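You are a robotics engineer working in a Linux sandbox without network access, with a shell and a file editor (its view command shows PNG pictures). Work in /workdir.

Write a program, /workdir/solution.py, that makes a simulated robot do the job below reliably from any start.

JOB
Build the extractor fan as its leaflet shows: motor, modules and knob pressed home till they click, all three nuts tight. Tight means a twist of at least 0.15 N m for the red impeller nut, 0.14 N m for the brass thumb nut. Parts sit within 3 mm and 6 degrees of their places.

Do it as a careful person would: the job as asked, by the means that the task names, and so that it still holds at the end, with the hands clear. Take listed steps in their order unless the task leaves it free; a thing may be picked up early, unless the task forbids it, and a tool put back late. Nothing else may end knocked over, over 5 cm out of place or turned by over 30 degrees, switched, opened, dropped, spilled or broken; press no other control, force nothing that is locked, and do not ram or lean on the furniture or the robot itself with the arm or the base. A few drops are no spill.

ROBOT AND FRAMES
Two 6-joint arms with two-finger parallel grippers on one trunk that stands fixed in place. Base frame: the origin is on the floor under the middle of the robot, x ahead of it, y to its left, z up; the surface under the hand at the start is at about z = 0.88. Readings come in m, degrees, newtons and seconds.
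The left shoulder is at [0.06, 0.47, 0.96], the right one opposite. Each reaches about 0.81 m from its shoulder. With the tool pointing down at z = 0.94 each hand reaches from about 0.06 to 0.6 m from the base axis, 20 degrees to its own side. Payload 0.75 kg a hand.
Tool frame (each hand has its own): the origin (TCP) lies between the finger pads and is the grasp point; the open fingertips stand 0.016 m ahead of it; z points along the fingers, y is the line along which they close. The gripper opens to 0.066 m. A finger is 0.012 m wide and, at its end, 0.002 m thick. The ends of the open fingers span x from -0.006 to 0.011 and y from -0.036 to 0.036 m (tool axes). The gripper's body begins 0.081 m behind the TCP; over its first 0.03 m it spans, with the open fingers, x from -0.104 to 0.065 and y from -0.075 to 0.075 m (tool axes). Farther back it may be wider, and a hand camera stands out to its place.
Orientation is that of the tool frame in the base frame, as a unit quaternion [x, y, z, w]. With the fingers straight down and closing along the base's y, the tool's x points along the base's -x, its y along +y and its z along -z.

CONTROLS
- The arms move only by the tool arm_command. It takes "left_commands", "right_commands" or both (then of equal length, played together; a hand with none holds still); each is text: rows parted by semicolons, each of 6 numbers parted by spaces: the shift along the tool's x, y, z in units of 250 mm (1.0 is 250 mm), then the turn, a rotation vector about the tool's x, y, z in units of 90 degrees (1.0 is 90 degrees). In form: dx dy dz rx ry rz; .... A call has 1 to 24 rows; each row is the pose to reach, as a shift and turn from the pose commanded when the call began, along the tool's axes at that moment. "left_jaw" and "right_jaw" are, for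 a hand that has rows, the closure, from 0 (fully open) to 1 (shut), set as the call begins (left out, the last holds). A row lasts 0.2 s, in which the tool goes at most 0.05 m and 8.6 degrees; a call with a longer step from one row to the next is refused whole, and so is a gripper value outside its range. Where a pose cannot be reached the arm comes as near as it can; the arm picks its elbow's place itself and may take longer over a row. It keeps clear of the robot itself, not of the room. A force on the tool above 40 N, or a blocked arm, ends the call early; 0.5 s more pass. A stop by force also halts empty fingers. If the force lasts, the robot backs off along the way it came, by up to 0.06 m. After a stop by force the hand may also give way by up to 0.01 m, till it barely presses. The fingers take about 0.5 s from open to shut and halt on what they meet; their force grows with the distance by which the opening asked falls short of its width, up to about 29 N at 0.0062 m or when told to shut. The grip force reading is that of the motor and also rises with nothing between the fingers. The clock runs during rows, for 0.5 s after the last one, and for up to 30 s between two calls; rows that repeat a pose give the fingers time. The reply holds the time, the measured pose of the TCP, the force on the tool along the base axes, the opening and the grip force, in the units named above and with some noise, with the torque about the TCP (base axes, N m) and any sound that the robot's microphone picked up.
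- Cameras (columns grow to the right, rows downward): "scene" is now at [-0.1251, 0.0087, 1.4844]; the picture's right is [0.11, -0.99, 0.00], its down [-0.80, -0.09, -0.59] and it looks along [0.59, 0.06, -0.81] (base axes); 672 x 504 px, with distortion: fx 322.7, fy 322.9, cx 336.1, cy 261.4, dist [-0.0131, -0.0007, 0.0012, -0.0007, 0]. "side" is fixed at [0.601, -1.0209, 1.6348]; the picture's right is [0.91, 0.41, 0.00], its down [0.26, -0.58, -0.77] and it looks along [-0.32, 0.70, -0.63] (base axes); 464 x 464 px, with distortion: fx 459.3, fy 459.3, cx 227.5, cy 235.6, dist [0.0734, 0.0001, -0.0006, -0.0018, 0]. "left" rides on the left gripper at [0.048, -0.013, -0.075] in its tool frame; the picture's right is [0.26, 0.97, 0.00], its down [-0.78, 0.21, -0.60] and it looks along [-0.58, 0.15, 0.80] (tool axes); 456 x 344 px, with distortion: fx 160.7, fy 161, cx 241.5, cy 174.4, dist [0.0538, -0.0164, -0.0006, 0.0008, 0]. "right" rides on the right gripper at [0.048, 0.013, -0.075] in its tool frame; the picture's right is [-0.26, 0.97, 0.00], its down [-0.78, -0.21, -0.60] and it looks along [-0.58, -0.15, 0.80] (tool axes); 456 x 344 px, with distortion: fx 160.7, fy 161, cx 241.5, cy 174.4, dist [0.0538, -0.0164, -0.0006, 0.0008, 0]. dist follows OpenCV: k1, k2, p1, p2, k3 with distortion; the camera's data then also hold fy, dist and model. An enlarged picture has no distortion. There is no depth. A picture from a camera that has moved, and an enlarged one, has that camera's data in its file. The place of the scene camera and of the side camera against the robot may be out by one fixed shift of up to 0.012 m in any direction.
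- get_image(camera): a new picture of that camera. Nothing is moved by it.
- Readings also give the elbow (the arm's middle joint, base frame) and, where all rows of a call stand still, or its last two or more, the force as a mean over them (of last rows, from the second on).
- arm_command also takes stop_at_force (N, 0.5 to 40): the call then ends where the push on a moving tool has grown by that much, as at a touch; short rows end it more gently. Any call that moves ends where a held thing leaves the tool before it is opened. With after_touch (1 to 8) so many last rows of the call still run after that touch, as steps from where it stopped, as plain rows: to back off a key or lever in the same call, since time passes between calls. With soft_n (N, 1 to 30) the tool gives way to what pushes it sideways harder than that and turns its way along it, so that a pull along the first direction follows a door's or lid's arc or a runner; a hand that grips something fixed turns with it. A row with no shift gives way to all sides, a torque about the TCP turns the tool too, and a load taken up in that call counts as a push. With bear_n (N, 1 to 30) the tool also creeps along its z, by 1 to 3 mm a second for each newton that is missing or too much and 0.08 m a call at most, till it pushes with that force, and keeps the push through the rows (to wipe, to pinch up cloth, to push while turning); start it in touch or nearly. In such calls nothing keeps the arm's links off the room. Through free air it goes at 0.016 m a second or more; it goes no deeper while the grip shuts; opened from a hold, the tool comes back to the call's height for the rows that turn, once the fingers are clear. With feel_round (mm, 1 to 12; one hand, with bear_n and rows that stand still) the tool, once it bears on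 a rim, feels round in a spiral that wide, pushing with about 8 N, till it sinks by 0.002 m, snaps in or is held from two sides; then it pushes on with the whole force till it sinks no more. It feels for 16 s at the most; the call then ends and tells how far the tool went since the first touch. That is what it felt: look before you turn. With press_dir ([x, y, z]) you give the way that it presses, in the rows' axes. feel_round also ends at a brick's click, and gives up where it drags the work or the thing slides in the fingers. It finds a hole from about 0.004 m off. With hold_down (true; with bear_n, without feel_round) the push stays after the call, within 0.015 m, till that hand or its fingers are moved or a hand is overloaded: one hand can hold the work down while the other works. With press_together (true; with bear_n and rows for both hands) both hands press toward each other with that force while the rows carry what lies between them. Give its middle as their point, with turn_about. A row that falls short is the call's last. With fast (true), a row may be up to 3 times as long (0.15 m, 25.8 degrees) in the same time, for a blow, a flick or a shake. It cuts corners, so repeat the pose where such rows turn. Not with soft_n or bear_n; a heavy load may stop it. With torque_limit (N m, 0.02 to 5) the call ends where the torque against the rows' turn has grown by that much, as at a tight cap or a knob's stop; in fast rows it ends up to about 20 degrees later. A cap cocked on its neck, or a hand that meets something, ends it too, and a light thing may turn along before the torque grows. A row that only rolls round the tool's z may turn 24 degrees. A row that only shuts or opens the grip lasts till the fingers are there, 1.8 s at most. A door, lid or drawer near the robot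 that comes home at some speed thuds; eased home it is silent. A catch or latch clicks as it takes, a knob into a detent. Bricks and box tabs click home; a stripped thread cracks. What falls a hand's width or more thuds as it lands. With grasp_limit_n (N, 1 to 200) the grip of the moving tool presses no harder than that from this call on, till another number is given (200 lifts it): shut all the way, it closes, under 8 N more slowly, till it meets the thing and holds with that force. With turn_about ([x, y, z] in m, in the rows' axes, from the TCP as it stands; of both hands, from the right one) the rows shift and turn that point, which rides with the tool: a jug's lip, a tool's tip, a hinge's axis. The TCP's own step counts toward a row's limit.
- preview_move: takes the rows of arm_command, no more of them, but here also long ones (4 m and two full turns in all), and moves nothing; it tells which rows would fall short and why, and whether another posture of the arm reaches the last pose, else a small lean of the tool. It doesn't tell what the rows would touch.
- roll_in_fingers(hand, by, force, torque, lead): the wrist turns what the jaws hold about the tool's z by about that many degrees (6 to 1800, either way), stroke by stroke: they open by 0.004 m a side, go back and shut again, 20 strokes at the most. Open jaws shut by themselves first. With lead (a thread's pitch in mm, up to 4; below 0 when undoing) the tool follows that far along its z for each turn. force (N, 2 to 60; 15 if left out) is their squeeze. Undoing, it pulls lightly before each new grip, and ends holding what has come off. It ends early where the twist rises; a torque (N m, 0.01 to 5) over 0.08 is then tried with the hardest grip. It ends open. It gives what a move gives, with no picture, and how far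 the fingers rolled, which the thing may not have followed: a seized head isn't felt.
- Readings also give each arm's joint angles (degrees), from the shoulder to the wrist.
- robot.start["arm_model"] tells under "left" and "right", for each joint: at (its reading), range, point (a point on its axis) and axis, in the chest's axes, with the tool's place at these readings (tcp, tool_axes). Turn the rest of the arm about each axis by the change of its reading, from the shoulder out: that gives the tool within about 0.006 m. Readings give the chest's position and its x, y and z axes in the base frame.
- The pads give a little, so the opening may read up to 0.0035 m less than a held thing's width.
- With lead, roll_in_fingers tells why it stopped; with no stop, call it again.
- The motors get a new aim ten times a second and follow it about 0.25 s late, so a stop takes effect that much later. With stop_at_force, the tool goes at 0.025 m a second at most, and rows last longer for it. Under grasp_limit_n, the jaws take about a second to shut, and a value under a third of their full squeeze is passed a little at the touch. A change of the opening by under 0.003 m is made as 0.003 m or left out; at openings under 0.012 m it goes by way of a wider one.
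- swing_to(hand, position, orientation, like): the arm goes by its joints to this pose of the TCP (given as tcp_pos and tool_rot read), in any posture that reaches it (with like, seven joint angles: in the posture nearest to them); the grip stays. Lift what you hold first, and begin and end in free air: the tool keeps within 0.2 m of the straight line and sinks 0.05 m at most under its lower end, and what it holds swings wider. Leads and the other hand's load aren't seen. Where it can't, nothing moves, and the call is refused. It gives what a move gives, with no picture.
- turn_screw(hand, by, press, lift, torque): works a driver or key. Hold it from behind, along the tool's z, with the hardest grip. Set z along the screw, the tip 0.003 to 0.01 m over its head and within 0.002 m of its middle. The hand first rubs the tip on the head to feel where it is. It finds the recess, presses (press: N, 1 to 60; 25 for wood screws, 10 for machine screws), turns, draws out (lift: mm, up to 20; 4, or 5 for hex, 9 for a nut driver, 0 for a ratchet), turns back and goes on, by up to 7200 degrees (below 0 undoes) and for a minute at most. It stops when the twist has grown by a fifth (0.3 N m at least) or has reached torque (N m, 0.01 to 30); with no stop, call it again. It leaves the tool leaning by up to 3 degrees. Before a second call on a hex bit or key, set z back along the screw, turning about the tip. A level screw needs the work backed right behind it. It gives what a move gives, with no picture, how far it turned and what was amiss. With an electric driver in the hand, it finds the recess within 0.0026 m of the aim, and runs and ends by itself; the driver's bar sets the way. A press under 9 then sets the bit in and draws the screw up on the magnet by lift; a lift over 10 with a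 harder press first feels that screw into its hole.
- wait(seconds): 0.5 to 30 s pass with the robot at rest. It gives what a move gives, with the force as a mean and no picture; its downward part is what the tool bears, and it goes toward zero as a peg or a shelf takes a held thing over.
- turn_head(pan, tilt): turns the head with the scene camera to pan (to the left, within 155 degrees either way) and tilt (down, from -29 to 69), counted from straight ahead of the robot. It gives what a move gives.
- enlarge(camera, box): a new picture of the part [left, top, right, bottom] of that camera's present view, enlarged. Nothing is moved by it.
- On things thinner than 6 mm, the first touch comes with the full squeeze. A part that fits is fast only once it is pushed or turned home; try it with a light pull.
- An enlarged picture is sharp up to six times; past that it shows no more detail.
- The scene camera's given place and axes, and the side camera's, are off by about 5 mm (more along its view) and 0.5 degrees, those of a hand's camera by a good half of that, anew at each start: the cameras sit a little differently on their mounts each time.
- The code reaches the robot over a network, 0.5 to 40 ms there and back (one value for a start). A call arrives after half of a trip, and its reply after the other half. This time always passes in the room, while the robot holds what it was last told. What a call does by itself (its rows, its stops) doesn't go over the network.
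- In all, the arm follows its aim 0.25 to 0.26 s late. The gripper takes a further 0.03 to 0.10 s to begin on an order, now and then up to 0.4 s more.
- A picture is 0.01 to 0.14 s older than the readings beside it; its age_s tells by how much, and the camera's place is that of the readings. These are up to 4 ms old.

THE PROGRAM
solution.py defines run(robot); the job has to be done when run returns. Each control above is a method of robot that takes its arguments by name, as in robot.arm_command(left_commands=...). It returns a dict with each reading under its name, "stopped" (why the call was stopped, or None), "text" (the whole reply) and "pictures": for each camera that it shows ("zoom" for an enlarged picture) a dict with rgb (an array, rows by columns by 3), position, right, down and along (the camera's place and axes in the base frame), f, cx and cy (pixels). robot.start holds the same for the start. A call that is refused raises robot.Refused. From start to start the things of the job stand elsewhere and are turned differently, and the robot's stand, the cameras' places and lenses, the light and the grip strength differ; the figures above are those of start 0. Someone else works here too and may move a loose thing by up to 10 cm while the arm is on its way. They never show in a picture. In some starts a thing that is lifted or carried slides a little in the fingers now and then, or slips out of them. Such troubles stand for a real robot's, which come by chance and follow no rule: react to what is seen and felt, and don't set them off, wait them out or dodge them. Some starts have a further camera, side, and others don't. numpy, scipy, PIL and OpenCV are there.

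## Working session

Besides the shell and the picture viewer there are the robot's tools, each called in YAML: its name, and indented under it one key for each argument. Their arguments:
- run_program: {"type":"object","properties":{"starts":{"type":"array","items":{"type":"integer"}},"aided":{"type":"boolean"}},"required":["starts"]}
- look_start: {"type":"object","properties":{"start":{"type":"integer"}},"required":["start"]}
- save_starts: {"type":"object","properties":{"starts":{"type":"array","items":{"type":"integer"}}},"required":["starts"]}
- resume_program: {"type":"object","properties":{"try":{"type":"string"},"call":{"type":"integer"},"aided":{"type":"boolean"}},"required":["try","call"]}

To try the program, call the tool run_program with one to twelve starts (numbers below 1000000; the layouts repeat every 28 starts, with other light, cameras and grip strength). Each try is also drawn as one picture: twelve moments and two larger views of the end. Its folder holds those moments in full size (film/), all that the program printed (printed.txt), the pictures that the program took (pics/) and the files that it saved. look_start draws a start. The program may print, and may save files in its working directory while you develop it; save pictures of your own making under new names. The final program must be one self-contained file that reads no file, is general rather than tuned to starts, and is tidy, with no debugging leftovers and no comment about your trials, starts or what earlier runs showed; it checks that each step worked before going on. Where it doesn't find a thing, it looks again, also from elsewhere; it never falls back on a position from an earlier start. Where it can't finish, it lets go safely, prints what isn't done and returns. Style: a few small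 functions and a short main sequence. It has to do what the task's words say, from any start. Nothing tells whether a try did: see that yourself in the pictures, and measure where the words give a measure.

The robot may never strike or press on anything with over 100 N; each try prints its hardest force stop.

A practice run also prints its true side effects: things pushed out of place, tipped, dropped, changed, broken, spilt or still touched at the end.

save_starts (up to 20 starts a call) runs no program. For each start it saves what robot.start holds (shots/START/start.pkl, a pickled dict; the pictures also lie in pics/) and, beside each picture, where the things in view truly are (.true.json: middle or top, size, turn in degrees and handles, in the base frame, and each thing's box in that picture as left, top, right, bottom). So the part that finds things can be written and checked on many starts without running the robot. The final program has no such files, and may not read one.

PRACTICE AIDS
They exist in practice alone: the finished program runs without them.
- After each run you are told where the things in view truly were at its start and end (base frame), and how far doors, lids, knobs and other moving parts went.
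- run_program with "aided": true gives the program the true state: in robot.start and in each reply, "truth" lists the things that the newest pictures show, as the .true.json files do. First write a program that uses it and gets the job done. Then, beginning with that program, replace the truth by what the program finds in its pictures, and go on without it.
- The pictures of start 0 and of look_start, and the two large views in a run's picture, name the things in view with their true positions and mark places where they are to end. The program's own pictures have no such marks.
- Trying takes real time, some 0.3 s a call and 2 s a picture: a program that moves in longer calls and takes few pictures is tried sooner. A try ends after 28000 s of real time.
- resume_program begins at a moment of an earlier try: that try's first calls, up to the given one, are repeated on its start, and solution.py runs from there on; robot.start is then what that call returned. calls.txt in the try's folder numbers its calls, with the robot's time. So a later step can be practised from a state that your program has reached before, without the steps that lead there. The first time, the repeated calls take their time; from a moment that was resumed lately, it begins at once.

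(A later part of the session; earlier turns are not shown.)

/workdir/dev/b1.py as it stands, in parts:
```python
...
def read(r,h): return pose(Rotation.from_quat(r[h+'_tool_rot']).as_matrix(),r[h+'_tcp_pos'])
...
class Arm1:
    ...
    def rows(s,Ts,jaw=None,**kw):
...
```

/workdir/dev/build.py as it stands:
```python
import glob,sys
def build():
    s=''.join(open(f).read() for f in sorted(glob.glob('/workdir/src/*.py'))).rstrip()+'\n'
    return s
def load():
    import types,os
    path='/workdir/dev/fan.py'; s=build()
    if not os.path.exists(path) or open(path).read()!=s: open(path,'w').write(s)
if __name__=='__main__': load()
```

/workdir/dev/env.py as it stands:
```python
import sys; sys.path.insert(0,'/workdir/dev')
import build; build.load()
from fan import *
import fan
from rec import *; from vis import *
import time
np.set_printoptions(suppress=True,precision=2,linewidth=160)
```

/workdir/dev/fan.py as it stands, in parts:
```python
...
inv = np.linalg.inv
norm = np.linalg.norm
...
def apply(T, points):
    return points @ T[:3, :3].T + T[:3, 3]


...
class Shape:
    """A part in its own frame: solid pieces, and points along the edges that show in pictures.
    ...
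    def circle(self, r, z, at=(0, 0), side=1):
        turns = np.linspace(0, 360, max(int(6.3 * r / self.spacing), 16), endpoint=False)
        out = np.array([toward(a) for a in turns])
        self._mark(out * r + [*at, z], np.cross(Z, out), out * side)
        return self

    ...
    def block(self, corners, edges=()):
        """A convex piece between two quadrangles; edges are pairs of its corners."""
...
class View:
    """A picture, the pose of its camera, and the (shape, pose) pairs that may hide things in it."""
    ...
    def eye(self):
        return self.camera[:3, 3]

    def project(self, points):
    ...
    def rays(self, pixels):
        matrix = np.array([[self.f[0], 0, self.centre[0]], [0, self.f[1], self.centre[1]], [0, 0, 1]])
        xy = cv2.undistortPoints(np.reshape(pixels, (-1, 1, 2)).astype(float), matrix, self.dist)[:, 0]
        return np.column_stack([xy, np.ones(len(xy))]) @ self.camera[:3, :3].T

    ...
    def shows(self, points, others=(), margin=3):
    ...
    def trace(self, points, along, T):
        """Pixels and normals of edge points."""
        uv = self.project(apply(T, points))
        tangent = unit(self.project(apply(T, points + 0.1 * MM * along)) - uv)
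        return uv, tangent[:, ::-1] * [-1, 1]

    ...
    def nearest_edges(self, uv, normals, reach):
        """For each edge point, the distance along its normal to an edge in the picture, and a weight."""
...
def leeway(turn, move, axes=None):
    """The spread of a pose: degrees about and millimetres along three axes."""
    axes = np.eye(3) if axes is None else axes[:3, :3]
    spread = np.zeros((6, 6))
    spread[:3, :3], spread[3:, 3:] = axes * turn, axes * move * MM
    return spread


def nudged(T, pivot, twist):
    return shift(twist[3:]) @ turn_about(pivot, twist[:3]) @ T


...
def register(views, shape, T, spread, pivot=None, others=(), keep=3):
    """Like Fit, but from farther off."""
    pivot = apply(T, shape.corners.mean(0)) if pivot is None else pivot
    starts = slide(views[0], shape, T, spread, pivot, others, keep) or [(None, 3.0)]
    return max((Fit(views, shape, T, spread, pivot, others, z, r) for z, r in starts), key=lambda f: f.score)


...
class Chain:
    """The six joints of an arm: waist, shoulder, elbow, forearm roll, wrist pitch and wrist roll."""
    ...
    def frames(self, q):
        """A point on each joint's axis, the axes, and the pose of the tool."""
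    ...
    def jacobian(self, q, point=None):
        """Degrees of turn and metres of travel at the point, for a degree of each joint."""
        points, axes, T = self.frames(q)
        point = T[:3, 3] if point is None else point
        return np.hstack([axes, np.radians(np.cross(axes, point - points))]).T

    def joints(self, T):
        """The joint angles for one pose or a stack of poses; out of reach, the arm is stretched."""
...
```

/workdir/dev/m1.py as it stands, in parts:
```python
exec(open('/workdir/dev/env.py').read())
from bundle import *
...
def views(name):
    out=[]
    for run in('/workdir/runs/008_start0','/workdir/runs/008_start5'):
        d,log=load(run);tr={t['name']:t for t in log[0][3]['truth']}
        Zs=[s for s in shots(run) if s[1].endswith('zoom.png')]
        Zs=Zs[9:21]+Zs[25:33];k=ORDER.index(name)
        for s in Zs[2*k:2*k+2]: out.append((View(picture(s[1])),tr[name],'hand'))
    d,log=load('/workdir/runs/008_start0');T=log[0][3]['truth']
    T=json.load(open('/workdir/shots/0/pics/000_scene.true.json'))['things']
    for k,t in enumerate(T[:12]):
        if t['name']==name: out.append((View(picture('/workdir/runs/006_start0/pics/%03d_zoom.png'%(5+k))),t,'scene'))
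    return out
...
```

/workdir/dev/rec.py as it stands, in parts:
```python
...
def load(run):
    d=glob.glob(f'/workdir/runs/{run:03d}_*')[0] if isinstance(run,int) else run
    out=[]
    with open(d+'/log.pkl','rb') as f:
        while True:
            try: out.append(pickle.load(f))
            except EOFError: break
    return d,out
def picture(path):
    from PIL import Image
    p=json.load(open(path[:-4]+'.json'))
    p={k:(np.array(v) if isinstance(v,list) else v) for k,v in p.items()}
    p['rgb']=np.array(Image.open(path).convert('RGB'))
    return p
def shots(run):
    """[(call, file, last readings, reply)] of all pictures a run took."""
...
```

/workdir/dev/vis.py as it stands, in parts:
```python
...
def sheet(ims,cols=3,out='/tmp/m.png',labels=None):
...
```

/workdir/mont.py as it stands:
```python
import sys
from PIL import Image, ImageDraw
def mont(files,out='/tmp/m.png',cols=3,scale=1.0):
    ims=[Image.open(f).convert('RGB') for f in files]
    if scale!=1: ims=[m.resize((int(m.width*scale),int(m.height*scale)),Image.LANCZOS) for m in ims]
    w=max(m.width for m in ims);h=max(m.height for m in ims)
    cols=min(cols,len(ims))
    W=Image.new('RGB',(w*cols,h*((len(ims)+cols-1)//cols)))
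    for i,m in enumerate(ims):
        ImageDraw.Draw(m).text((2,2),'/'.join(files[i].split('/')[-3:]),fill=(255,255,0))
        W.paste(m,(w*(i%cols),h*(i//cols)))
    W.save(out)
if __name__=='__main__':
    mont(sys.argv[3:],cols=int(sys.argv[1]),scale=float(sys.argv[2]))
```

View /tmp/m.png

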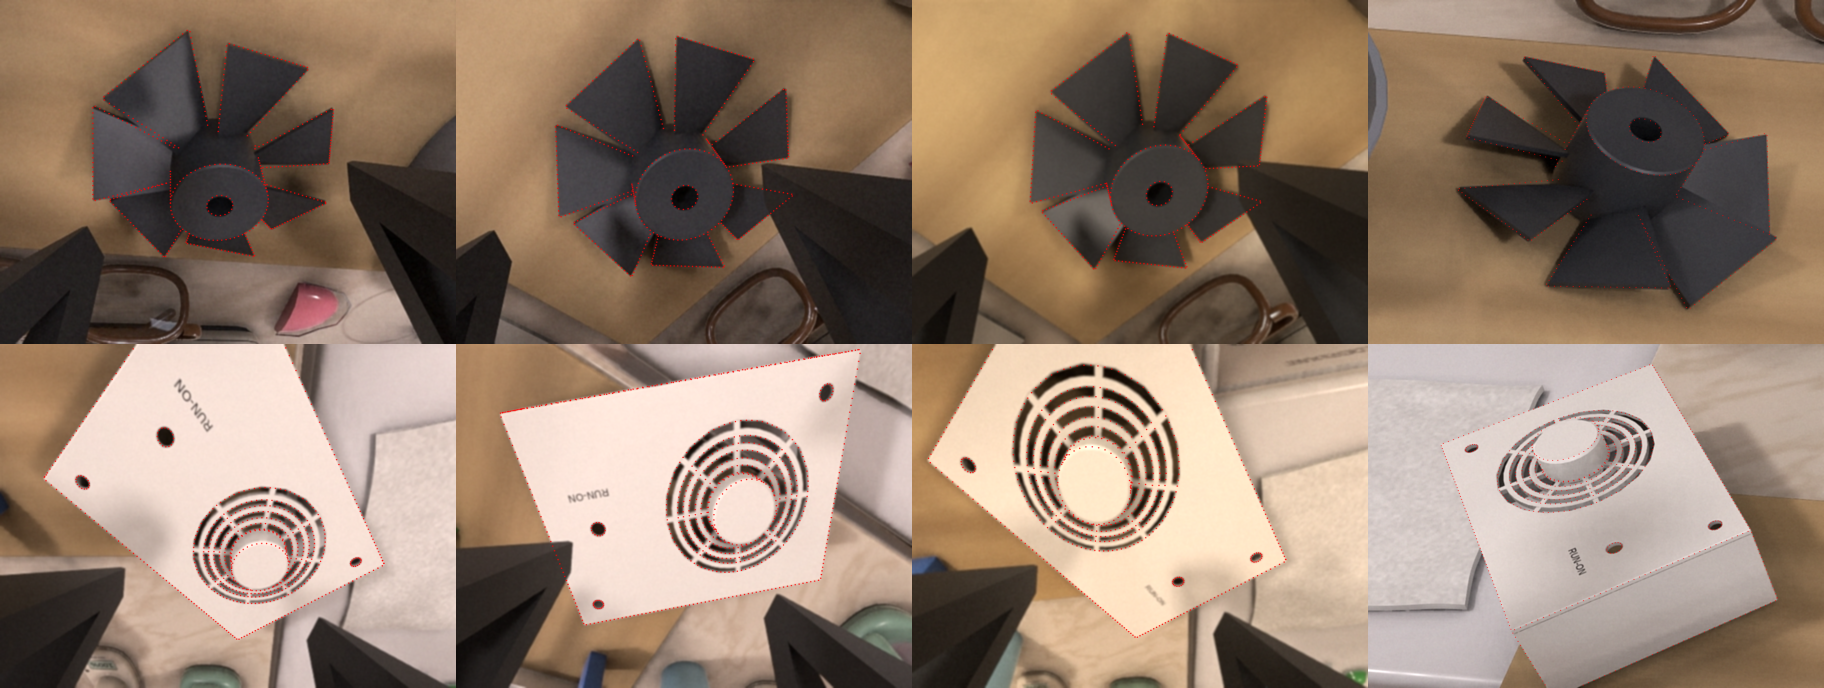

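```bash
cd /workdir && cat > /tmp/t.py <<'E'
exec(open('/workdir/dev/env.py').read())
ims=[]
for f in('006_right','012_right'):
    im=picture(f'runs/008_start0/pics/{f}.png')['rgb'][110:]
    im=(np.clip(im/90.,0,1)**.7*255).astype(np.uint8)
    im=cv2.resize(im,None,fx=3.4,fy=3.4,interpolation=cv2.INTER_CUBIC)
    for x in range(0,456,20):
        for y in range(120,344,20):
            p=(int((x+.5)*3.4),int((y-110+.5)*3.4));cv2.circle(im,p,1,(255,0,0),-1)
            if x%100==0 and y%40==0: cv2.putText(im,f'{x},{y}',p,0,.4,(255,0,0))
    ims.append(im)
sheet(ims,1)
for n,f,last,r,kw in shots('/workdir/runs/008_start0')[:8]: print(f[-14:],last['right_finger_gap'])
E
python3 /tmp/t.py
```

```text
s/005_zoom.png 0.066
/006_right.png 0.066
s/008_zoom.png 0.044
/009_right.png 0.044
s/011_zoom.png 0.022
/012_right.png 0.022
s/014_zoom.png 0.0
/015_right.png 0.0
```

View /tmp/m.png

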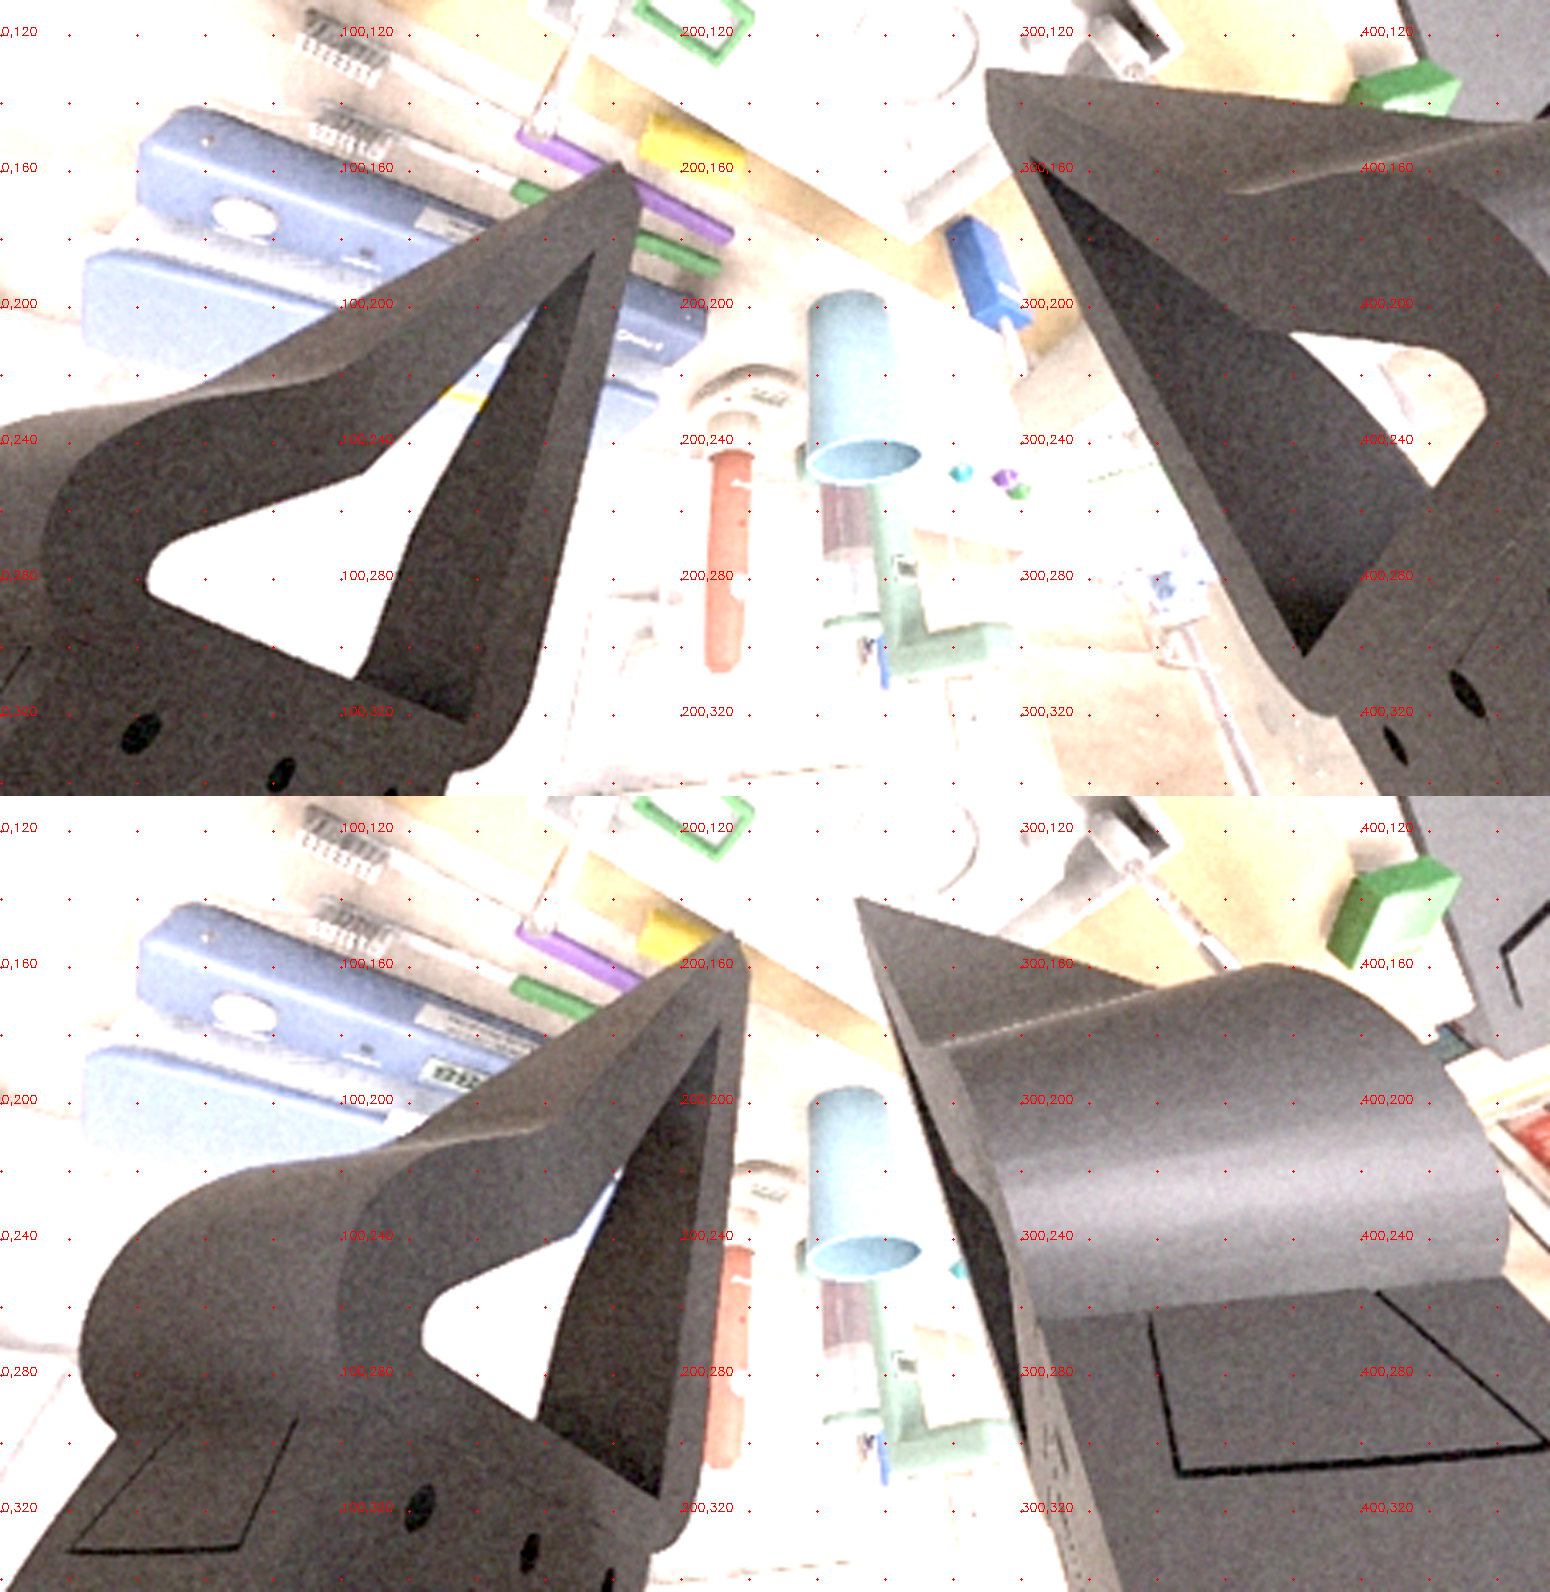

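```bash
cd /workdir && cat > /tmp/t.py <<'E'
exec(open('/workdir/dev/env.py').read())
from b1 import read
S=shots('/workdir/runs/008_start0')
def tv(k):
    n,f,last,r,kw=S[k];v=View(picture(f));v.camera=inv(read(last,'right'))@v.given;return v
def px(p,low=0): return np.array([p[0]/3.4-.5,(p[1]-796*low)/3.4-.5+110])
def onplane(v,p,y):
    d=v.rays(p)[0];return (v.eye+d*(y-v.eye[1])/d[1])*1000
a,b=tv(1),tv(5)
print('left 66',[onplane(a,px(p),-.033).round(1).tolist() for p in[(618,162),(640,200),(355,362),(150,405),(45,540),(530,700),(480,770),(593,253),(465,720),(150,590)]])
print('right66',[onplane(a,px(p),.033).round(1).tolist() for p in[(986,70),(992,128),(1240,192),(1400,170),(1300,700),(1033,163),(1305,655)]])
print('left 22',[onplane(b,px(p,1),-.011).round(1).tolist() for p in[(730,930),(750,970),(535,1130),(400,1160),(335,1290),(695,1500),(717,1035),(660,1497)]])
def tri(p,q,s):
    d,e=a.rays(px(p))[0],b.rays(px(q,1))[0];o=b.eye+[0,s*.022,0]
    t=np.linalg.lstsq(np.c_[d,-e],o-a.eye,rcond=None)[0];return ((a.eye+d*t[0])*1000).round(1),(norm(a.eye+d*t[0]-o-e*t[1])*1000).round(2)
for p,q,s in[((618,162),(730,930),-1),((640,200),(750,970),-1),((593,253),(717,1035),-1),((465,720),(660,1497),-1),((140,733),(419,1508),-1),((283,774),(530,1553),-1),((986,70),(858,898),1),((1240,192),(925,1048),1),((200,390),(385,1143),-1),((1480,125),(1150,988),1),((412,535),(565,1305),-1),((357,678),(537,1420),-1)]: print(p,tri(p,q,s))
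E
python3 /tmp/t.py
```

```text
left 66 [[11.6, -33.0, 5.3], [3.6, -33.0, 5.3], [23.4, -33.0, -45.3], [31.1, -33.0, -54.4], [29.8, -33.0, -61.4], [-11.5, -33.0, -58.5], [-8.0, -33.0, -63.8], [7.4, -33.0, -13.5], [-4.0, -33.0, -61.4], [24.0, -33.0, -61.5]]
right66 [[-0.2, 33.0, 30.9], [-12.8, 33.0, 30.0], [22.2, 33.0, -44.8], [29.5, 33.0, -53.8], [-13.9, 33.0, -61.8], [-3.7, 33.0, 0.9], [-8.4, 33.0, -60.5]]
left 22 [[14.6, -11.0, -1.1], [6.3, -11.0, 0.5], [28.3, -11.0, -51.9], [34.0, -11.0, -58.4], [32.8, -11.0, -63.6], [-1.5, -11.0, -62.4], [11.2, -11.0, -22.1], [4.1, -11.0, -63.4]]
(618, 162) (array([  7.8, -37.7,  13.5]), np.float64(0.13))
(640, 200) (array([  0.3, -36.3,  11.1]), np.float64(0.09))
(593, 253) (array([  0.5, -40.6,  -3.3]), np.float64(2.14))
(465, 720) (array([-16.4, -43.8, -58.2]), np.float64(0.04))
(140, 733) (array([ 12. , -44.8, -64.8]), np.float64(0.05))
(283, 774) (array([ -0.2, -44.9, -64.7]), np.float64(0.09))
(986, 70) (array([ 7.3, 29.8, 14.8]), np.float64(0.08))
(1240, 192) (array([ 19.7,  35. , -42. ]), np.float64(0.16))
(200, 390) (array([ 17.7, -62.4, -38. ]), np.float64(0.46))
(1480, 125) (array([ 17.5,  53.3, -37.4]), np.float64(0.0))
(412, 535) (array([-12.1, -59.6, -40. ]), np.float64(0.15))
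(357, 678) (array([-13.4, -57.4, -54.5]), np.float64(2.83))
```

```bash
cd /workdir && cat > dev/m2.py <<'E'
exec(open('/workdir/dev/env.py').read())
from b1 import read
inst=[]
for run in('/workdir/runs/008_start0','/workdir/runs/008_start5'):
    S=shots(run)
    for h,ss in(('right',S[:8]),('left',S[37:45])):
        vs=[]
        for n,f,last,r,kw in ss:
            v=View(picture(f));v.given=v.camera=inv(read(last,h))@v.given;vs.append((v,last[h+'_finger_gap']*1000))
        inst.append(vs)
def fingers(gap,za,zb,xa,xb,t0,xc,xd,u1,u2,xe,xf,u0):
    S=Shape(1.5)
    for s in(-1,1):
        c=np.array([[xa,u0,za],[xb,u0,zb],[xb,t0,zb],[xa,t0,za],[xc,u1,-36],[xd,u1,-36],[xe,u2,-36],[xf,u2,-36]])
        c[:,1]=s*(c[:,1]+gap/2)
        S.block(c,[(0,1),(1,2),(0,4),(2,6)])
    return S
P=dict(za=13,zb=15,xa=-.5,xb=7.5,t0=1.5,xc=-14,xd=18,u1=5.5,u2=24,xe=17,xf=-12,u0=0)
if __name__=='__main__':
  P0=dict(P);keys=[k for k in P if k not in('xd','xf')]
  tw=np.zeros((4,6));sp=np.array([.3,.3,.3,2.5e-3,2.5e-3,2.5e-3])
  for i,vs in enumerate(inst):
    v,g=vs[0];F=register([vs[0][0],vs[1][0]],fingers(g,**P),np.eye(4),leeway(.3,2.5),pivot=v.eye,keep=5);tw[i]=F.z*sp
  for reach in(10,8,6,4,4,3,3,2,2,2):
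    N=len(keys)+24;A=np.diag(np.r_[np.ones(len(keys))/9,np.tile(1/sp**2,4)]);b=A@np.r_[[P0[k]-P[k] for k in keys],-tw.ravel()];rs=[]
    for i,vs in enumerate(inst):
        for v,g in vs:
            T=nudged(np.eye(4),v.eye,tw[i]);S=fingers(g,**P);rows=S.edges
            m=v.shows(apply(T,rows[:,:3]+1.2e-3*rows[:,6:]),[(S,T)])
            uv,n=v.trace(rows[m,:3],rows[m,3:6],T);gp,w=v.nearest_edges(uv,n,reach if v.f[0]>200 else reach/2+1)
            W=apply(T,rows[m,:3]);sl=np.stack([((v.project(W+1e-5*a)-uv)*n).sum(1)*1e5 for a in(X,Y,Z)],1)
            J=np.zeros((len(W),N));J[:,len(keys)+6*i:len(keys)+6*i+6]=np.hstack([np.radians(np.cross(W-v.eye,sl)),sl])
            for j,k in enumerate(keys):
                r2=fingers(g,**{**P,k:P[k]+1e-4}).edges
                if len(r2)==len(rows): J[:,j]=((apply(T,r2[m,:3])-W)*sl).sum(1)/1e-4
            w=w/(1+(gp/(reach/2.5))**2)**2;A+=J.T@(J*w[:,None]);b+=J.T@(w*gp);rs.append(np.sqrt((w*gp*gp).sum()/w.sum()))
    d=np.linalg.solve(A,b)
    for k,x in zip(keys,d):P[k]+=x
    tw+=d[len(keys):].reshape(4,6)
  print(np.mean(rs),{k:round(float(x),2) for k,x in P.items()});print(tw*[1,1,1,1e3,1e3,1e3]);print(np.sqrt(np.diag(inv(A)))[:len(keys)])
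  ims=[]
  for i,k in((0,0),(0,4),(1,0),(1,6),(2,1),(3,3)):
    v,g=inst[i][k];T=nudged(np.eye(4),v.eye,tw[i]);S=fingers(g,**P)
    im=cv2.resize((np.clip(v.rgb/130.,0,1)**.7*255).astype(np.uint8),None,fx=1.3,fy=1.3)
    for u in v.project(apply(T,S.edges[:,:3])): cv2.circle(im,tuple(((u+.5)*1.3*16-8).astype(int)),8,(255,0,0),-1,cv2.LINE_AA,4)
    ims.append(im)
  sheet(ims,3)
E
time python3 dev/m2.py
```

```text
0.33573550134464186 {'za': 14.63, 'zb': 14.32, 'xa': -1.08, 'xb': 9.25, 't0': 0.62, 'xc': -18.93, 'xd': 18.0, 'u1': 4.98, 'u2': 22.23, 'xe': 19.58, 'xf': -12.0, 'u0': 0.02}
[[-0.01 -0.08 -0.08 -0.82 -4.14 -0.76]
 [-0.07  0.39  0.46  0.34 -0.74  2.7 ]
 [-0.4   0.03 -0.52 -1.38  0.05  0.55]
 [-0.05 -0.3  -0.17  1.07 -1.42 -0.81]]
[1.08 1.08 0.98 0.98 0.13 1.03 0.12 0.47 0.99 0.04]
real	0m4.044s
user	0m3.794s
sys	0m0.209s
```

View /tmp/m.png

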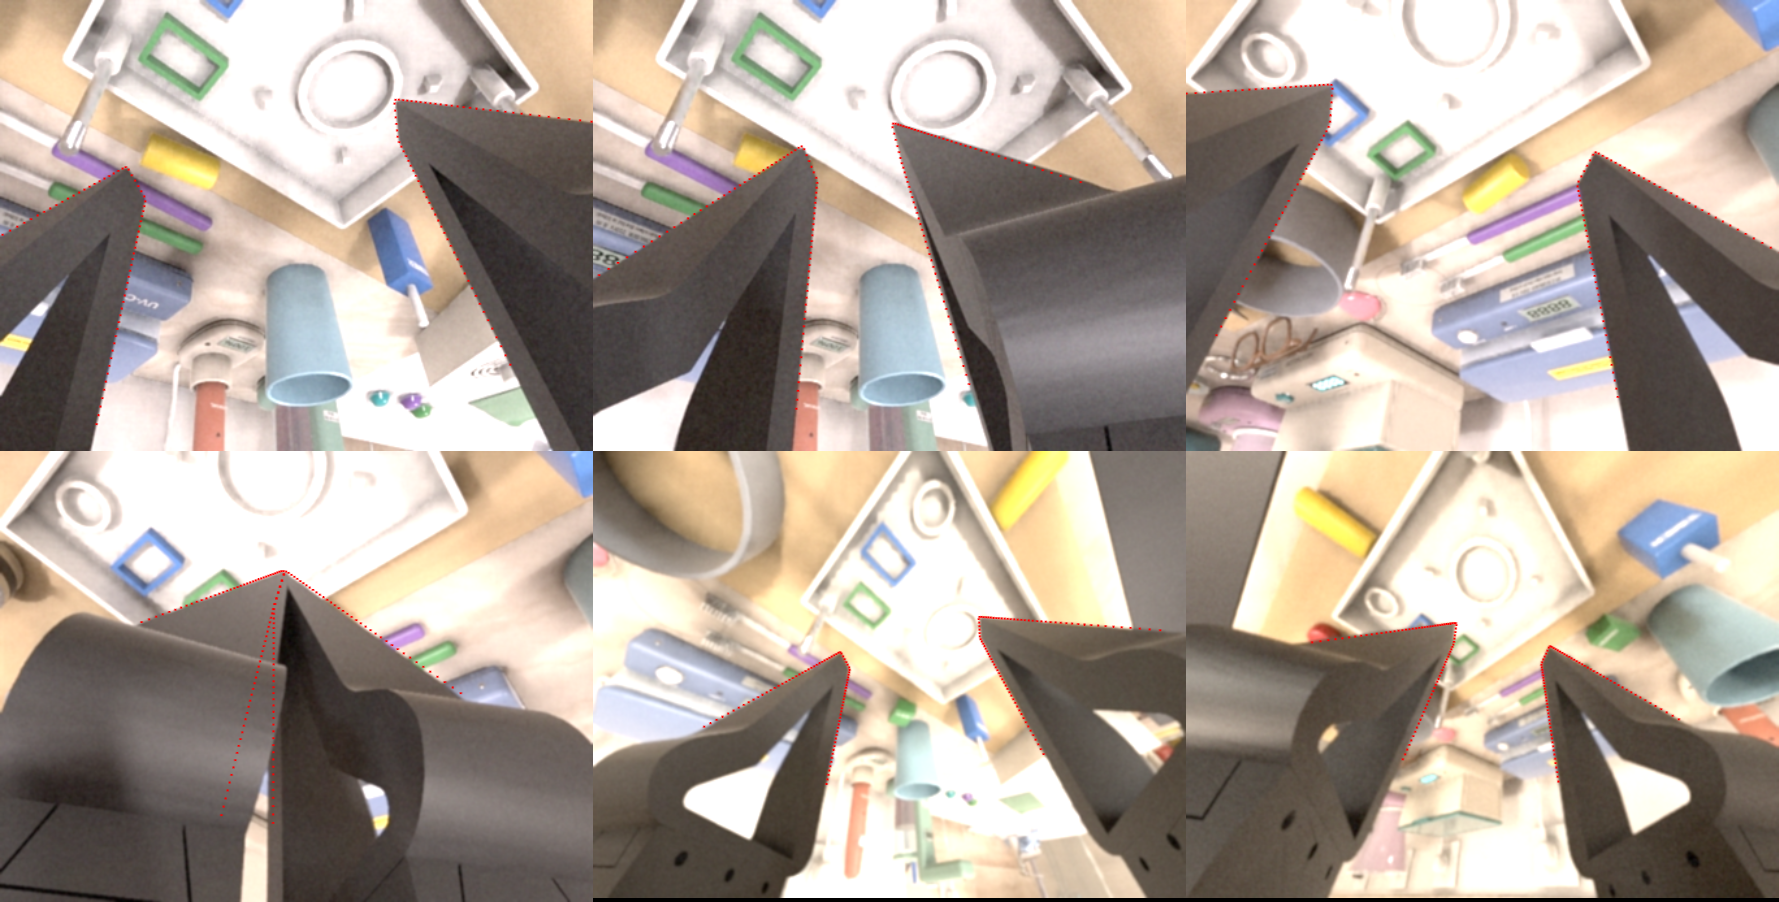

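```bash
cd /workdir
python3 - <<'E'
import json,glob,numpy as np,collections
D=collections.defaultdict(list);P=collections.defaultdict(list)
for s in range(14):
    th={}
    for f in glob.glob(f'shots/{s}/pics/*.true.json'):
        for t in json.load(open(f))['things']: th[(t['name'],tuple(t['centre']))]=t
    b=[t for t in th.values() if t['name']=='fan parts board'][0];bc=np.array(b['centre'])
    print(s,b['centre'],b['yaw'],end=' | ')
    for t in th.values(): D[t['name']].append([*(np.array(t['centre'])-bc)[:2],t['foot_top_z'][1],*t['size'],t['yaw']])
print()
for n,v in D.items():
    v=np.array(v);print('%-24s n=%2d x %.3f..%.3f y %.3f..%.3f top %.3f size %s'%(n,len(v),v[:,0].min(),v[:,0].max(),v[:,1].min(),v[:,1].max(),v[:,2].max(),v[0,3:]))
E
python3 mont.py 2 1 shots/4/pics/000_scene.png shots/8/pics/000_scene.png shots/1/pics/000_scene.png shots/9/pics/000_scene.png
```

```text
0 [0.332, 0.01, 0.884] -90.0 | 1 [0.332, -0.19, 0.884] -90.0 | Traceback (most recent call last):
  File "<stdin>", line 9, in <module>
KeyError: 'foot_top_z'
```

View /tmp/m.png

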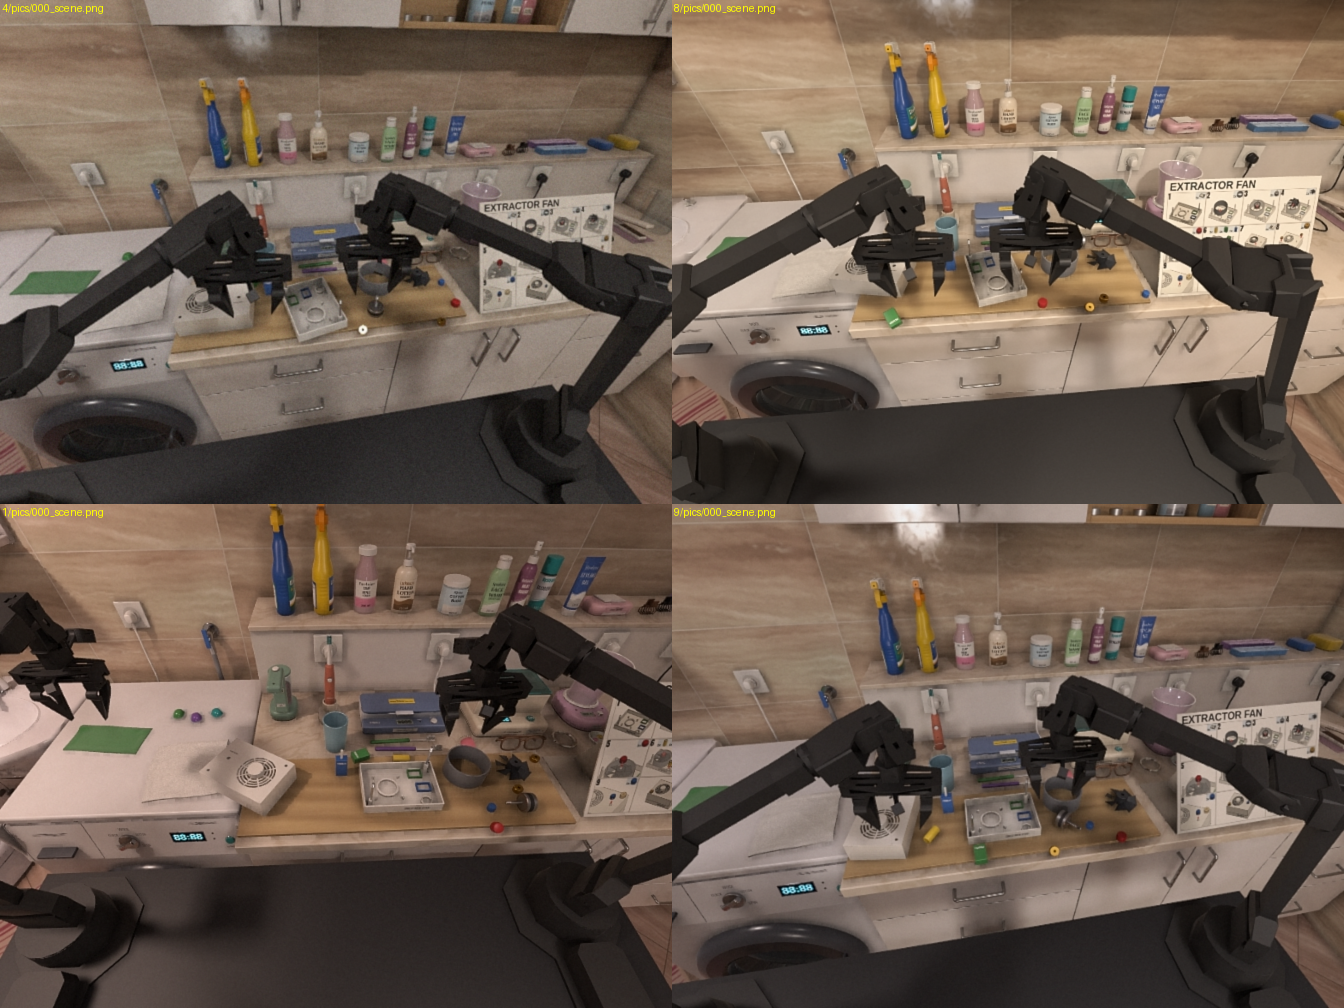

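```bash
cd /workdir && python3 - <<'E'
import json,glob,numpy as np,collections
D=collections.defaultdict(list);P=collections.defaultdict(list)
for s in range(14):
    th={}
    for f in glob.glob(f'shots/{s}/pics/*.true.json'):
        for t in json.load(open(f))['things']: th[(t['name'],tuple(t.get('centre',(0,0,0))))]=t
    b=[t for t in th.values() if t['name']=='fan parts board'][0];bc=np.array(b['centre'])
    print(s,b['centre'],b['yaw'],end=' | ')
    for t in th.values():
        if 'size' in t: D[t['name']].append([*(np.array(t['centre'])-bc)[:2],t['centre'][2],*t['size'],t.get('yaw',0)])
        else: P[t['name']].append(t)
print()
for n,v in D.items():
    v=np.array(v);print('%-24s n=%2d x %.3f..%.3f y %.3f..%.3f zc %.3f size %s'%(n,len(v),v[:,0].min(),v[:,0].max(),v[:,1].min(),v[:,1].max(),v[:,2].max(),v[0,3:]))
for n,v in P.items(): print(n,str(v[0])[:200])
E
grep -n "" runs/008_start0/printed.txt | tail -5; ls runs/008_start0
```

```text
0 [0.332, 0.01, 0.884] -90.0 | 1 [0.332, -0.19, 0.884] -90.0 | 2 [0.432, 0.01, 0.884] -90.0 | 3 [0.382, -0.04, 0.884] -90.0 | 4 [0.482, -0.09, 0.884] -90.0 | 5 [0.332, 0.01, 0.884] -90.0 | 6 [0.432, -0.04, 0.884] -90.0 | 7 [0.332, 0.01, 0.884] -90.0 | 8 [0.482, -0.04, 0.884] -90.0 | 9 [0.432, -0.09, 0.884] -90.0 | 10 [0.332, 0.01, 0.884] -90.0 | 11 [0.482, -0.04, 0.884] -90.0 | 12 [0.332, 0.01, 0.884] -90.0 | 13 [0.332, 0.01, 0.884] -90.0 | 
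fan housing              n=14 x -0.027..0.016 y 0.005..0.035 zc 0.934 size [  0.18    0.13    0.091 -90.   ]
grey duct ring           n=14 x -0.011..0.058 y -0.165..-0.149 zc 0.913 size [ 1.04e-01  1.04e-01  4.80e-02 -9.00e+01]
black impeller           n=14 x 0.013..0.052 y -0.330..-0.286 zc 0.903 size [ 8.5e-02  8.7e-02  2.8e-02 -9.0e+01]
fan cover                n=14 x 0.000..0.056 y 0.279..0.377 zc 0.922 size [ 1.80e-01  1.30e-01  6.70e-02 -1.44e+02]
fan motor                n=14 x -0.115..0.137 y -0.357..0.193 zc 0.920 size [ 4.4e-02  4.4e-02  6.2e-02 -9.0e+01]
red impeller nut         n=13 x -0.119..0.129 y -0.370..-0.095 zc 0.897 size [0.024 0.024 0.016 6.   ]
blue timer module        n=14 x 0.055..0.055 y 0.145..0.145 zc 0.931 size [ 2.8e-02  1.8e-02  8.5e-02 -9.0e+01]
green humidity module    n=14 x -0.116..0.140 y -0.080..0.276 zc 0.898 size [2.80e-02 1.80e-02 4.30e-02 1.52e+02]
yellow capacitor         n=14 x -0.106..0.158 y -0.016..0.308 zc 0.899 size [ 0.02   0.02   0.042 10.   ]
brass thumb nut          n=27 x -0.121..0.141 y -0.368..-0.046 zc 0.895 size [ 2.20e-02  2.20e-02  1.30e-02 -1.07e+02]
blue timer knob          n=14 x -0.121..0.140 y -0.371..-0.054 zc 0.896 size [ 1.8e-02  1.8e-02  1.5e-02 -3.5e+01]
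fan parts board          n=14 x 0.000..0.000 y 0.000..0.000 zc 0.884 size [ 7.6e-01  2.2e-01  9.0e-03 -9.0e+01]
tooth mug                n=13 x 0.162..0.162 y 0.155..0.155 zc 0.928 size [0.066 0.063 0.095 0.   ]
toothbrush               n=26 x 0.139..0.172 y -0.045..-0.035 zc 0.888 size [ 1.86e-01  1.20e-02  1.60e-02 -9.20e+01]
dental retainer          n= 2 x 0.157..0.163 y -0.210..-0.207 zc 0.885 size [0.062 0.045 0.011 2.   ]
face cloth {'name': 'face cloth', 'centre': [0.454, 0.368, 0.853], 'corners': [[0.54, 0.474, 0.853], [0.344, 0.452, 0.853], [0.365, 0.255, 0.853], [0.561, 0.277, 0.854]], 'top_z': 0.855, 'own_corners': [[0.365, 
sensor soap dispenser power button {'name': 'sensor soap dispenser power button', 'centre': [0.609, 0.315, 1.054], 'handles': [[0.609, 0.315, 1.056]], 'moves': 'slides', 'axis': [0.0, 0.0, -1.0], 'now': -0.0, 'shut_open': [0.0, 0.003],
arm.pkl
calls.txt
film
film.png
log.pkl
pics
printed.txt
solution.py
```

```bash
cd /workdir && cat > /tmp/t.py <<'E'
exec(open('/workdir/dev/env.py').read())
from b1 import read
import pickle
d,log=load('/workdir/runs/008_start5');st=log[0][3]
L,R=pickle.load(open(d+'/arm.pkl','rb'))
k=Chain(st['arm_model']['left'],np.array(st['chest position']))
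print(st['arm_model']['left']['range'],k.upper,k.fore,k.hand,k.crook)
q0=k.joints(L[-13][0])
for C,r in L[-13:]:
    qc,qm=k.joints(C),k.joints(read(r,'left'))
    print('%5.2f'%(qc-q0)[0],qc-qm,np.array(r['left_joint angles'])[[0,1,3,4,5,6]],r['left_wrist_force'],r['clock'])
print(L[-1][1]['text'])
E
python3 /tmp/t.py
```

```text
[[-175.0, 175.0], [-104.0, 70.0], [0.0, 0.0], [2.0, 178.0], [-175.0, 175.0], [-105.0, 126.0], [-175.0, 175.0]] 0.3058421978733477 0.3000507623719693 0.1997113166548155 11.217231663091022
 0.00 [-0.32  0.92 -1.28  0.14  0.25 -0.03] [52.2 18.8 70.7  0.1 80.7  0. ] [-11.4, 15.7, -6.8] 129.4
 0.50 [ 0.2   0.24 -0.4   0.01  0.1  -0.08] [52.1 19.  70.3 -0.5 81.3 -0.6] [-10.1, 14.4, -8.2] 130.1
 1.00 [ 0.04 -0.25  0.07  0.34 -0.13 -0.23] [51.5 19.  70.3 -0.7 82.1 -1.2] [-6.4, 6.5, -4.5] 130.9
 1.50 [ 0.08 -0.82  0.32  0.35  0.19  0.25] [51.  19.  70.6 -1.2 82.2 -1.3] [8.8, -11.8, 4.4] 131.6
 2.00 [ 0.01 -1.3   0.3   0.38  0.2   0.11] [50.5 19.  71.1 -1.7 82.7 -2. ] [11.2, -14.5, 4.2] 132.3
 3.00 [ 0.24 -1.52  0.27  0.25  0.31  0.2 ] [49.6 18.3 72.1 -2.7 83.6 -2.9] [12.2, -16.8, 3.7] 133.1
 2.50 [-0.17 -0.99 -0.19  0.04 -0.39 -0.24] [49.8 18.2 72.1 -2.5 83.8 -2.7] [-4.2, 7.5, -9.0] 133.8
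 2.00 [-0.1  -0.43 -0.4  -0.18 -0.35 -0.08] [50.3 18.2 71.7 -2.1 83.3 -2.2] [-2.8, 4.5, -3.1] 134.6
 1.50 [-0.1  -0.   -0.5  -0.24 -0.34 -0.15] [50.8 18.2 71.4 -1.7 82.7 -1.7] [-6.5, 8.9, -4.3] 135.3
 1.00 [-0.17  0.36 -0.3  -0.18 -0.61 -0.  ] [51.2 18.4 70.7 -1.1 82.5 -1.2] [-10.2, 13.5, -5.5] 136.0
 0.50 [-0.15  0.42 -0.5  -0.23 -0.49 -0.01] [51.8 18.7 70.6 -0.7 81.7 -0.6] [-10.8, 15.0, -6.2] 136.8
 0.00 [-0.1   0.67 -0.81 -0.29 -0.16 -0.04] [52.3 19.1 70.2 -0.3 81.1  0. ] [-9.5, 13.2, -4.0] 137.5
-1.00 [-0.    0.31 -0.21 -0.42 -0.73  0.21] [53.4 20.4 68.7  0.6 80.5  1.1] [-10.4, 14.8, -6.1] 138.2
clock: 138.2
left_tcp_pos: [0.3542, 0.0701, 1.0289]
left_tool_rot: [0.438, 0.894, -0.046, 0.078]
left_wrist_force: [-10.4, 14.8, -6.1]
left_moment: [0.4, 0.18, -0.05]
left_finger_gap: 0.0659
left_gripper_force: 0.0
left_joint angles: [53.4, 20.4, 0.0, 68.7, 0.6, 80.5, 1.1]
left_elbow: [0.156, 0.341, 1.2198]
right_tcp_pos: [0.2536, -0.3816, 1.1468]
right_tool_rot: [-0.174, 0.985, 0.006, 0.001]
right_wrist_force: [7.0, 4.6, 3.6]
right_moment: [0.01, -0.37, -0.02]
right_finger_gap: 0.0659
right_gripper_force: 0.0
right_joint angles: [23.9, -25.3, 0.0, 97.8, 0.7, 107.2, 4.0]
right_elbow: [-0.0078, -0.5, 1.2571]
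left joints allow a turn about the tool's z of: [170.0, -170.0]
chest position: [0.0002, 0.0001, 0.9601]
chest axes: [[1.0, 0.0, 0.0], [0.0, 1.0, 0.0], [0.0, 0.0, 1.0]]
head pan, tilt: [6.1, 60.6]
```

```bash
cd /workdir && cat > /tmp/t.py <<'E'
exec(open('/workdir/dev/env.py').read())
from b1 import read
import pickle
for run in('008_start5',):
  d,log=load('/workdir/runs/'+run);st=log[0][3]
  LR=pickle.load(open(d+'/arm.pkl','rb'))
  for h,L in zip(('left','right'),LR):
    k=Chain(st['arm_model'][h],np.array(st['chest position']))
    A=[];B=[];Q=[]
    for C,r in L:
        qc,qm=k.joints(C),k.joints(read(r,h));p,a,T=k.frames(qm)
        F,M=np.array(r[h+'_wrist_force']),np.array(r[h+'_moment'])
        A.append([np.einsum('ij,ij->i',a,np.cross(p[4]-p,F)),a@M,np.einsum('ij,ij->i',a,np.cross(T[:3,3]-p,F))]);B.append(qc-qm);Q.append(qm)
    A=np.array(A);B=np.array(B);res=[]
    for j in range(6):
        Xm=np.c_[A[:,0,j],A[:,1,j],A[:,2,j]-A[:,0,j],np.ones(len(A))];c=np.linalg.lstsq(Xm,B[:,j],rcond=1e-4)[0];res.append(B[:,j]-Xm@c);print(h,j,c,'sd %.2f of %.2f'%(res[-1].std(),B[:,j].std()))
    res=np.array(res).T
    print(np.corrcoef(res.T))
    cart=np.array([k.jacobian(q)@e for q,e in zip(Q,res)])*[1,1,1,1e3,1e3,1e3];print('cart sd',cart.std(0))
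    if h=='left': print(np.c_[res,cart[:,3:]][-26:])
E
python3 /tmp/t.py
```

```text
left 0 [-0.54 -0.2   1.19 -0.09] sd 0.19 of 0.24
left 1 [-0.34 -0.23 -0.02 -0.17] sd 0.34 of 0.70
left 2 [-0.31 -0.08  0.04  0.07] sd 0.38 of 0.55
left 3 [ 0.   -0.32 -0.74  0.1 ] sd 0.25 of 0.29
left 4 [ 0.   -0.81 -0.01 -0.11] sd 0.26 of 0.40
left 5 [ 0.   -3.15 -0.   -0.08] sd 0.24 of 0.28
[[ 1.   -0.21 -0.   -0.58 -0.01  0.5 ]
 [-0.21  1.   -0.73  0.27  0.68  0.03]
 [-0.   -0.73  1.    0.03 -0.87 -0.23]
 [-0.58  0.27  0.03  1.    0.09 -0.67]
 [-0.01  0.68 -0.87  0.09  1.    0.13]
 [ 0.5   0.03 -0.23 -0.67  0.13  1.  ]]
cart sd [0.3  0.21 0.22 1.05 1.01 1.53]
[[ 0.12  0.18 -0.06 -0.08  0.07 -0.1   0.35  0.15 -0.65]
 [ 0.23  0.17 -0.11  0.05  0.18  0.18  0.8   1.1  -0.31]
 [-0.08  0.1  -0.14  0.39 -0.02 -0.08  1.17  0.35  0.22]
 [ 0.02  0.24 -0.16  0.16  0.19  0.15  0.61  0.37 -0.33]
 [ 0.12  0.36 -0.2   0.14  0.31  0.13  0.72  0.79 -0.67]
 [-0.14  0.34  0.01  0.21 -0.16  0.17  0.8  -0.42 -1.62]
 [-0.21  0.45 -0.15  0.31  0.03 -0.22  0.92 -0.47 -1.35]
 [-0.3   0.35  0.11  0.39 -0.08 -0.18  0.17 -0.17 -2.17]
 [-0.41  0.41  0.    0.26  0.02 -0.52 -0.27 -1.12 -1.98]
 [-0.06  0.51 -0.26  0.27  0.43 -0.43  0.48  0.47 -1.16]
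 [-0.23  0.39 -0.11  0.32  0.12 -0.38  0.38 -0.27 -1.35]
 [ 0.08  0.36 -0.18 -0.03  0.12 -0.08  0.76 -0.16 -0.91]
 [-0.03  0.53 -0.29  0.3   0.11 -0.29  1.67 -0.1  -1.28]
 [-0.09  0.49 -0.87  0.11  0.52 -0.03  0.78 -1.65  0.61]
 [ 0.43  0.07  0.1  -0.01 -0.05 -0.13  2.83  2.3  -1.14]
 [-0.09 -0.26  0.31  0.05 -0.32 -0.32 -0.59 -0.17  0.6 ]
 [ 0.12 -0.13 -0.05  0.15  0.01  0.12  1.21  1.    1.38]
 [ 0.1  -0.28 -0.04  0.18 -0.    0.05  0.96  1.05  2.62]
 [ 0.23 -0.24 -0.03 -0.08  0.03  0.1   1.04  1.29  2.09]
 [ 0.18 -0.24  0.48  0.16 -0.54 -0.04  1.49  1.4  -0.5 ]
 [ 0.08 -0.14 -0.2  -0.15  0.08  0.27  0.23 -0.1   2.25]
 [ 0.03 -0.04 -0.24 -0.24  0.11 -0.03 -0.21 -0.63  1.62]
 [-0.07 -0.01  0.01 -0.2  -0.1   0.24 -0.8  -1.    0.06]
 [ 0.04  0.04 -0.13 -0.19  0.02  0.15  0.04 -0.49  0.4 ]
 [ 0.06  0.14 -0.62 -0.28  0.33  0.29  0.35 -1.16  2.23]
 [ 0.21 -0.02  0.15 -0.41 -0.22  0.48  0.47  0.06 -0.59]]
right 0 [-0.31  0.28 -0.11  0.2 ] sd 0.25 of 0.28
right 1 [-0.42 -0.56  0.    0.32] sd 0.24 of 0.88
right 2 [-0.22  0.09 -0.02 -0.22] sd 0.27 of 0.45
right 3 [ 0.   -1.09 -0.06 -0.31] sd 0.30 of 0.32
right 4 [ 0.   -0.99 -0.    0.14] sd 0.27 of 0.39
right 5 [-0.   -3.19  0.    0.27] sd 0.41 of 0.43
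[[ 1.    0.35 -0.15 -0.67  0.21  0.69]
 [ 0.35  1.   -0.48 -0.19  0.41  0.27]
 [-0.15 -0.48  1.   -0.06 -0.83 -0.11]
 [-0.67 -0.19 -0.06  1.   -0.08 -0.64]
 [ 0.21  0.41 -0.83 -0.08  1.    0.22]
 [ 0.69  0.27 -0.11 -0.64  0.22  1.  ]]
cart sd [0.3  0.22 0.29 0.84 0.97 1.55]
```

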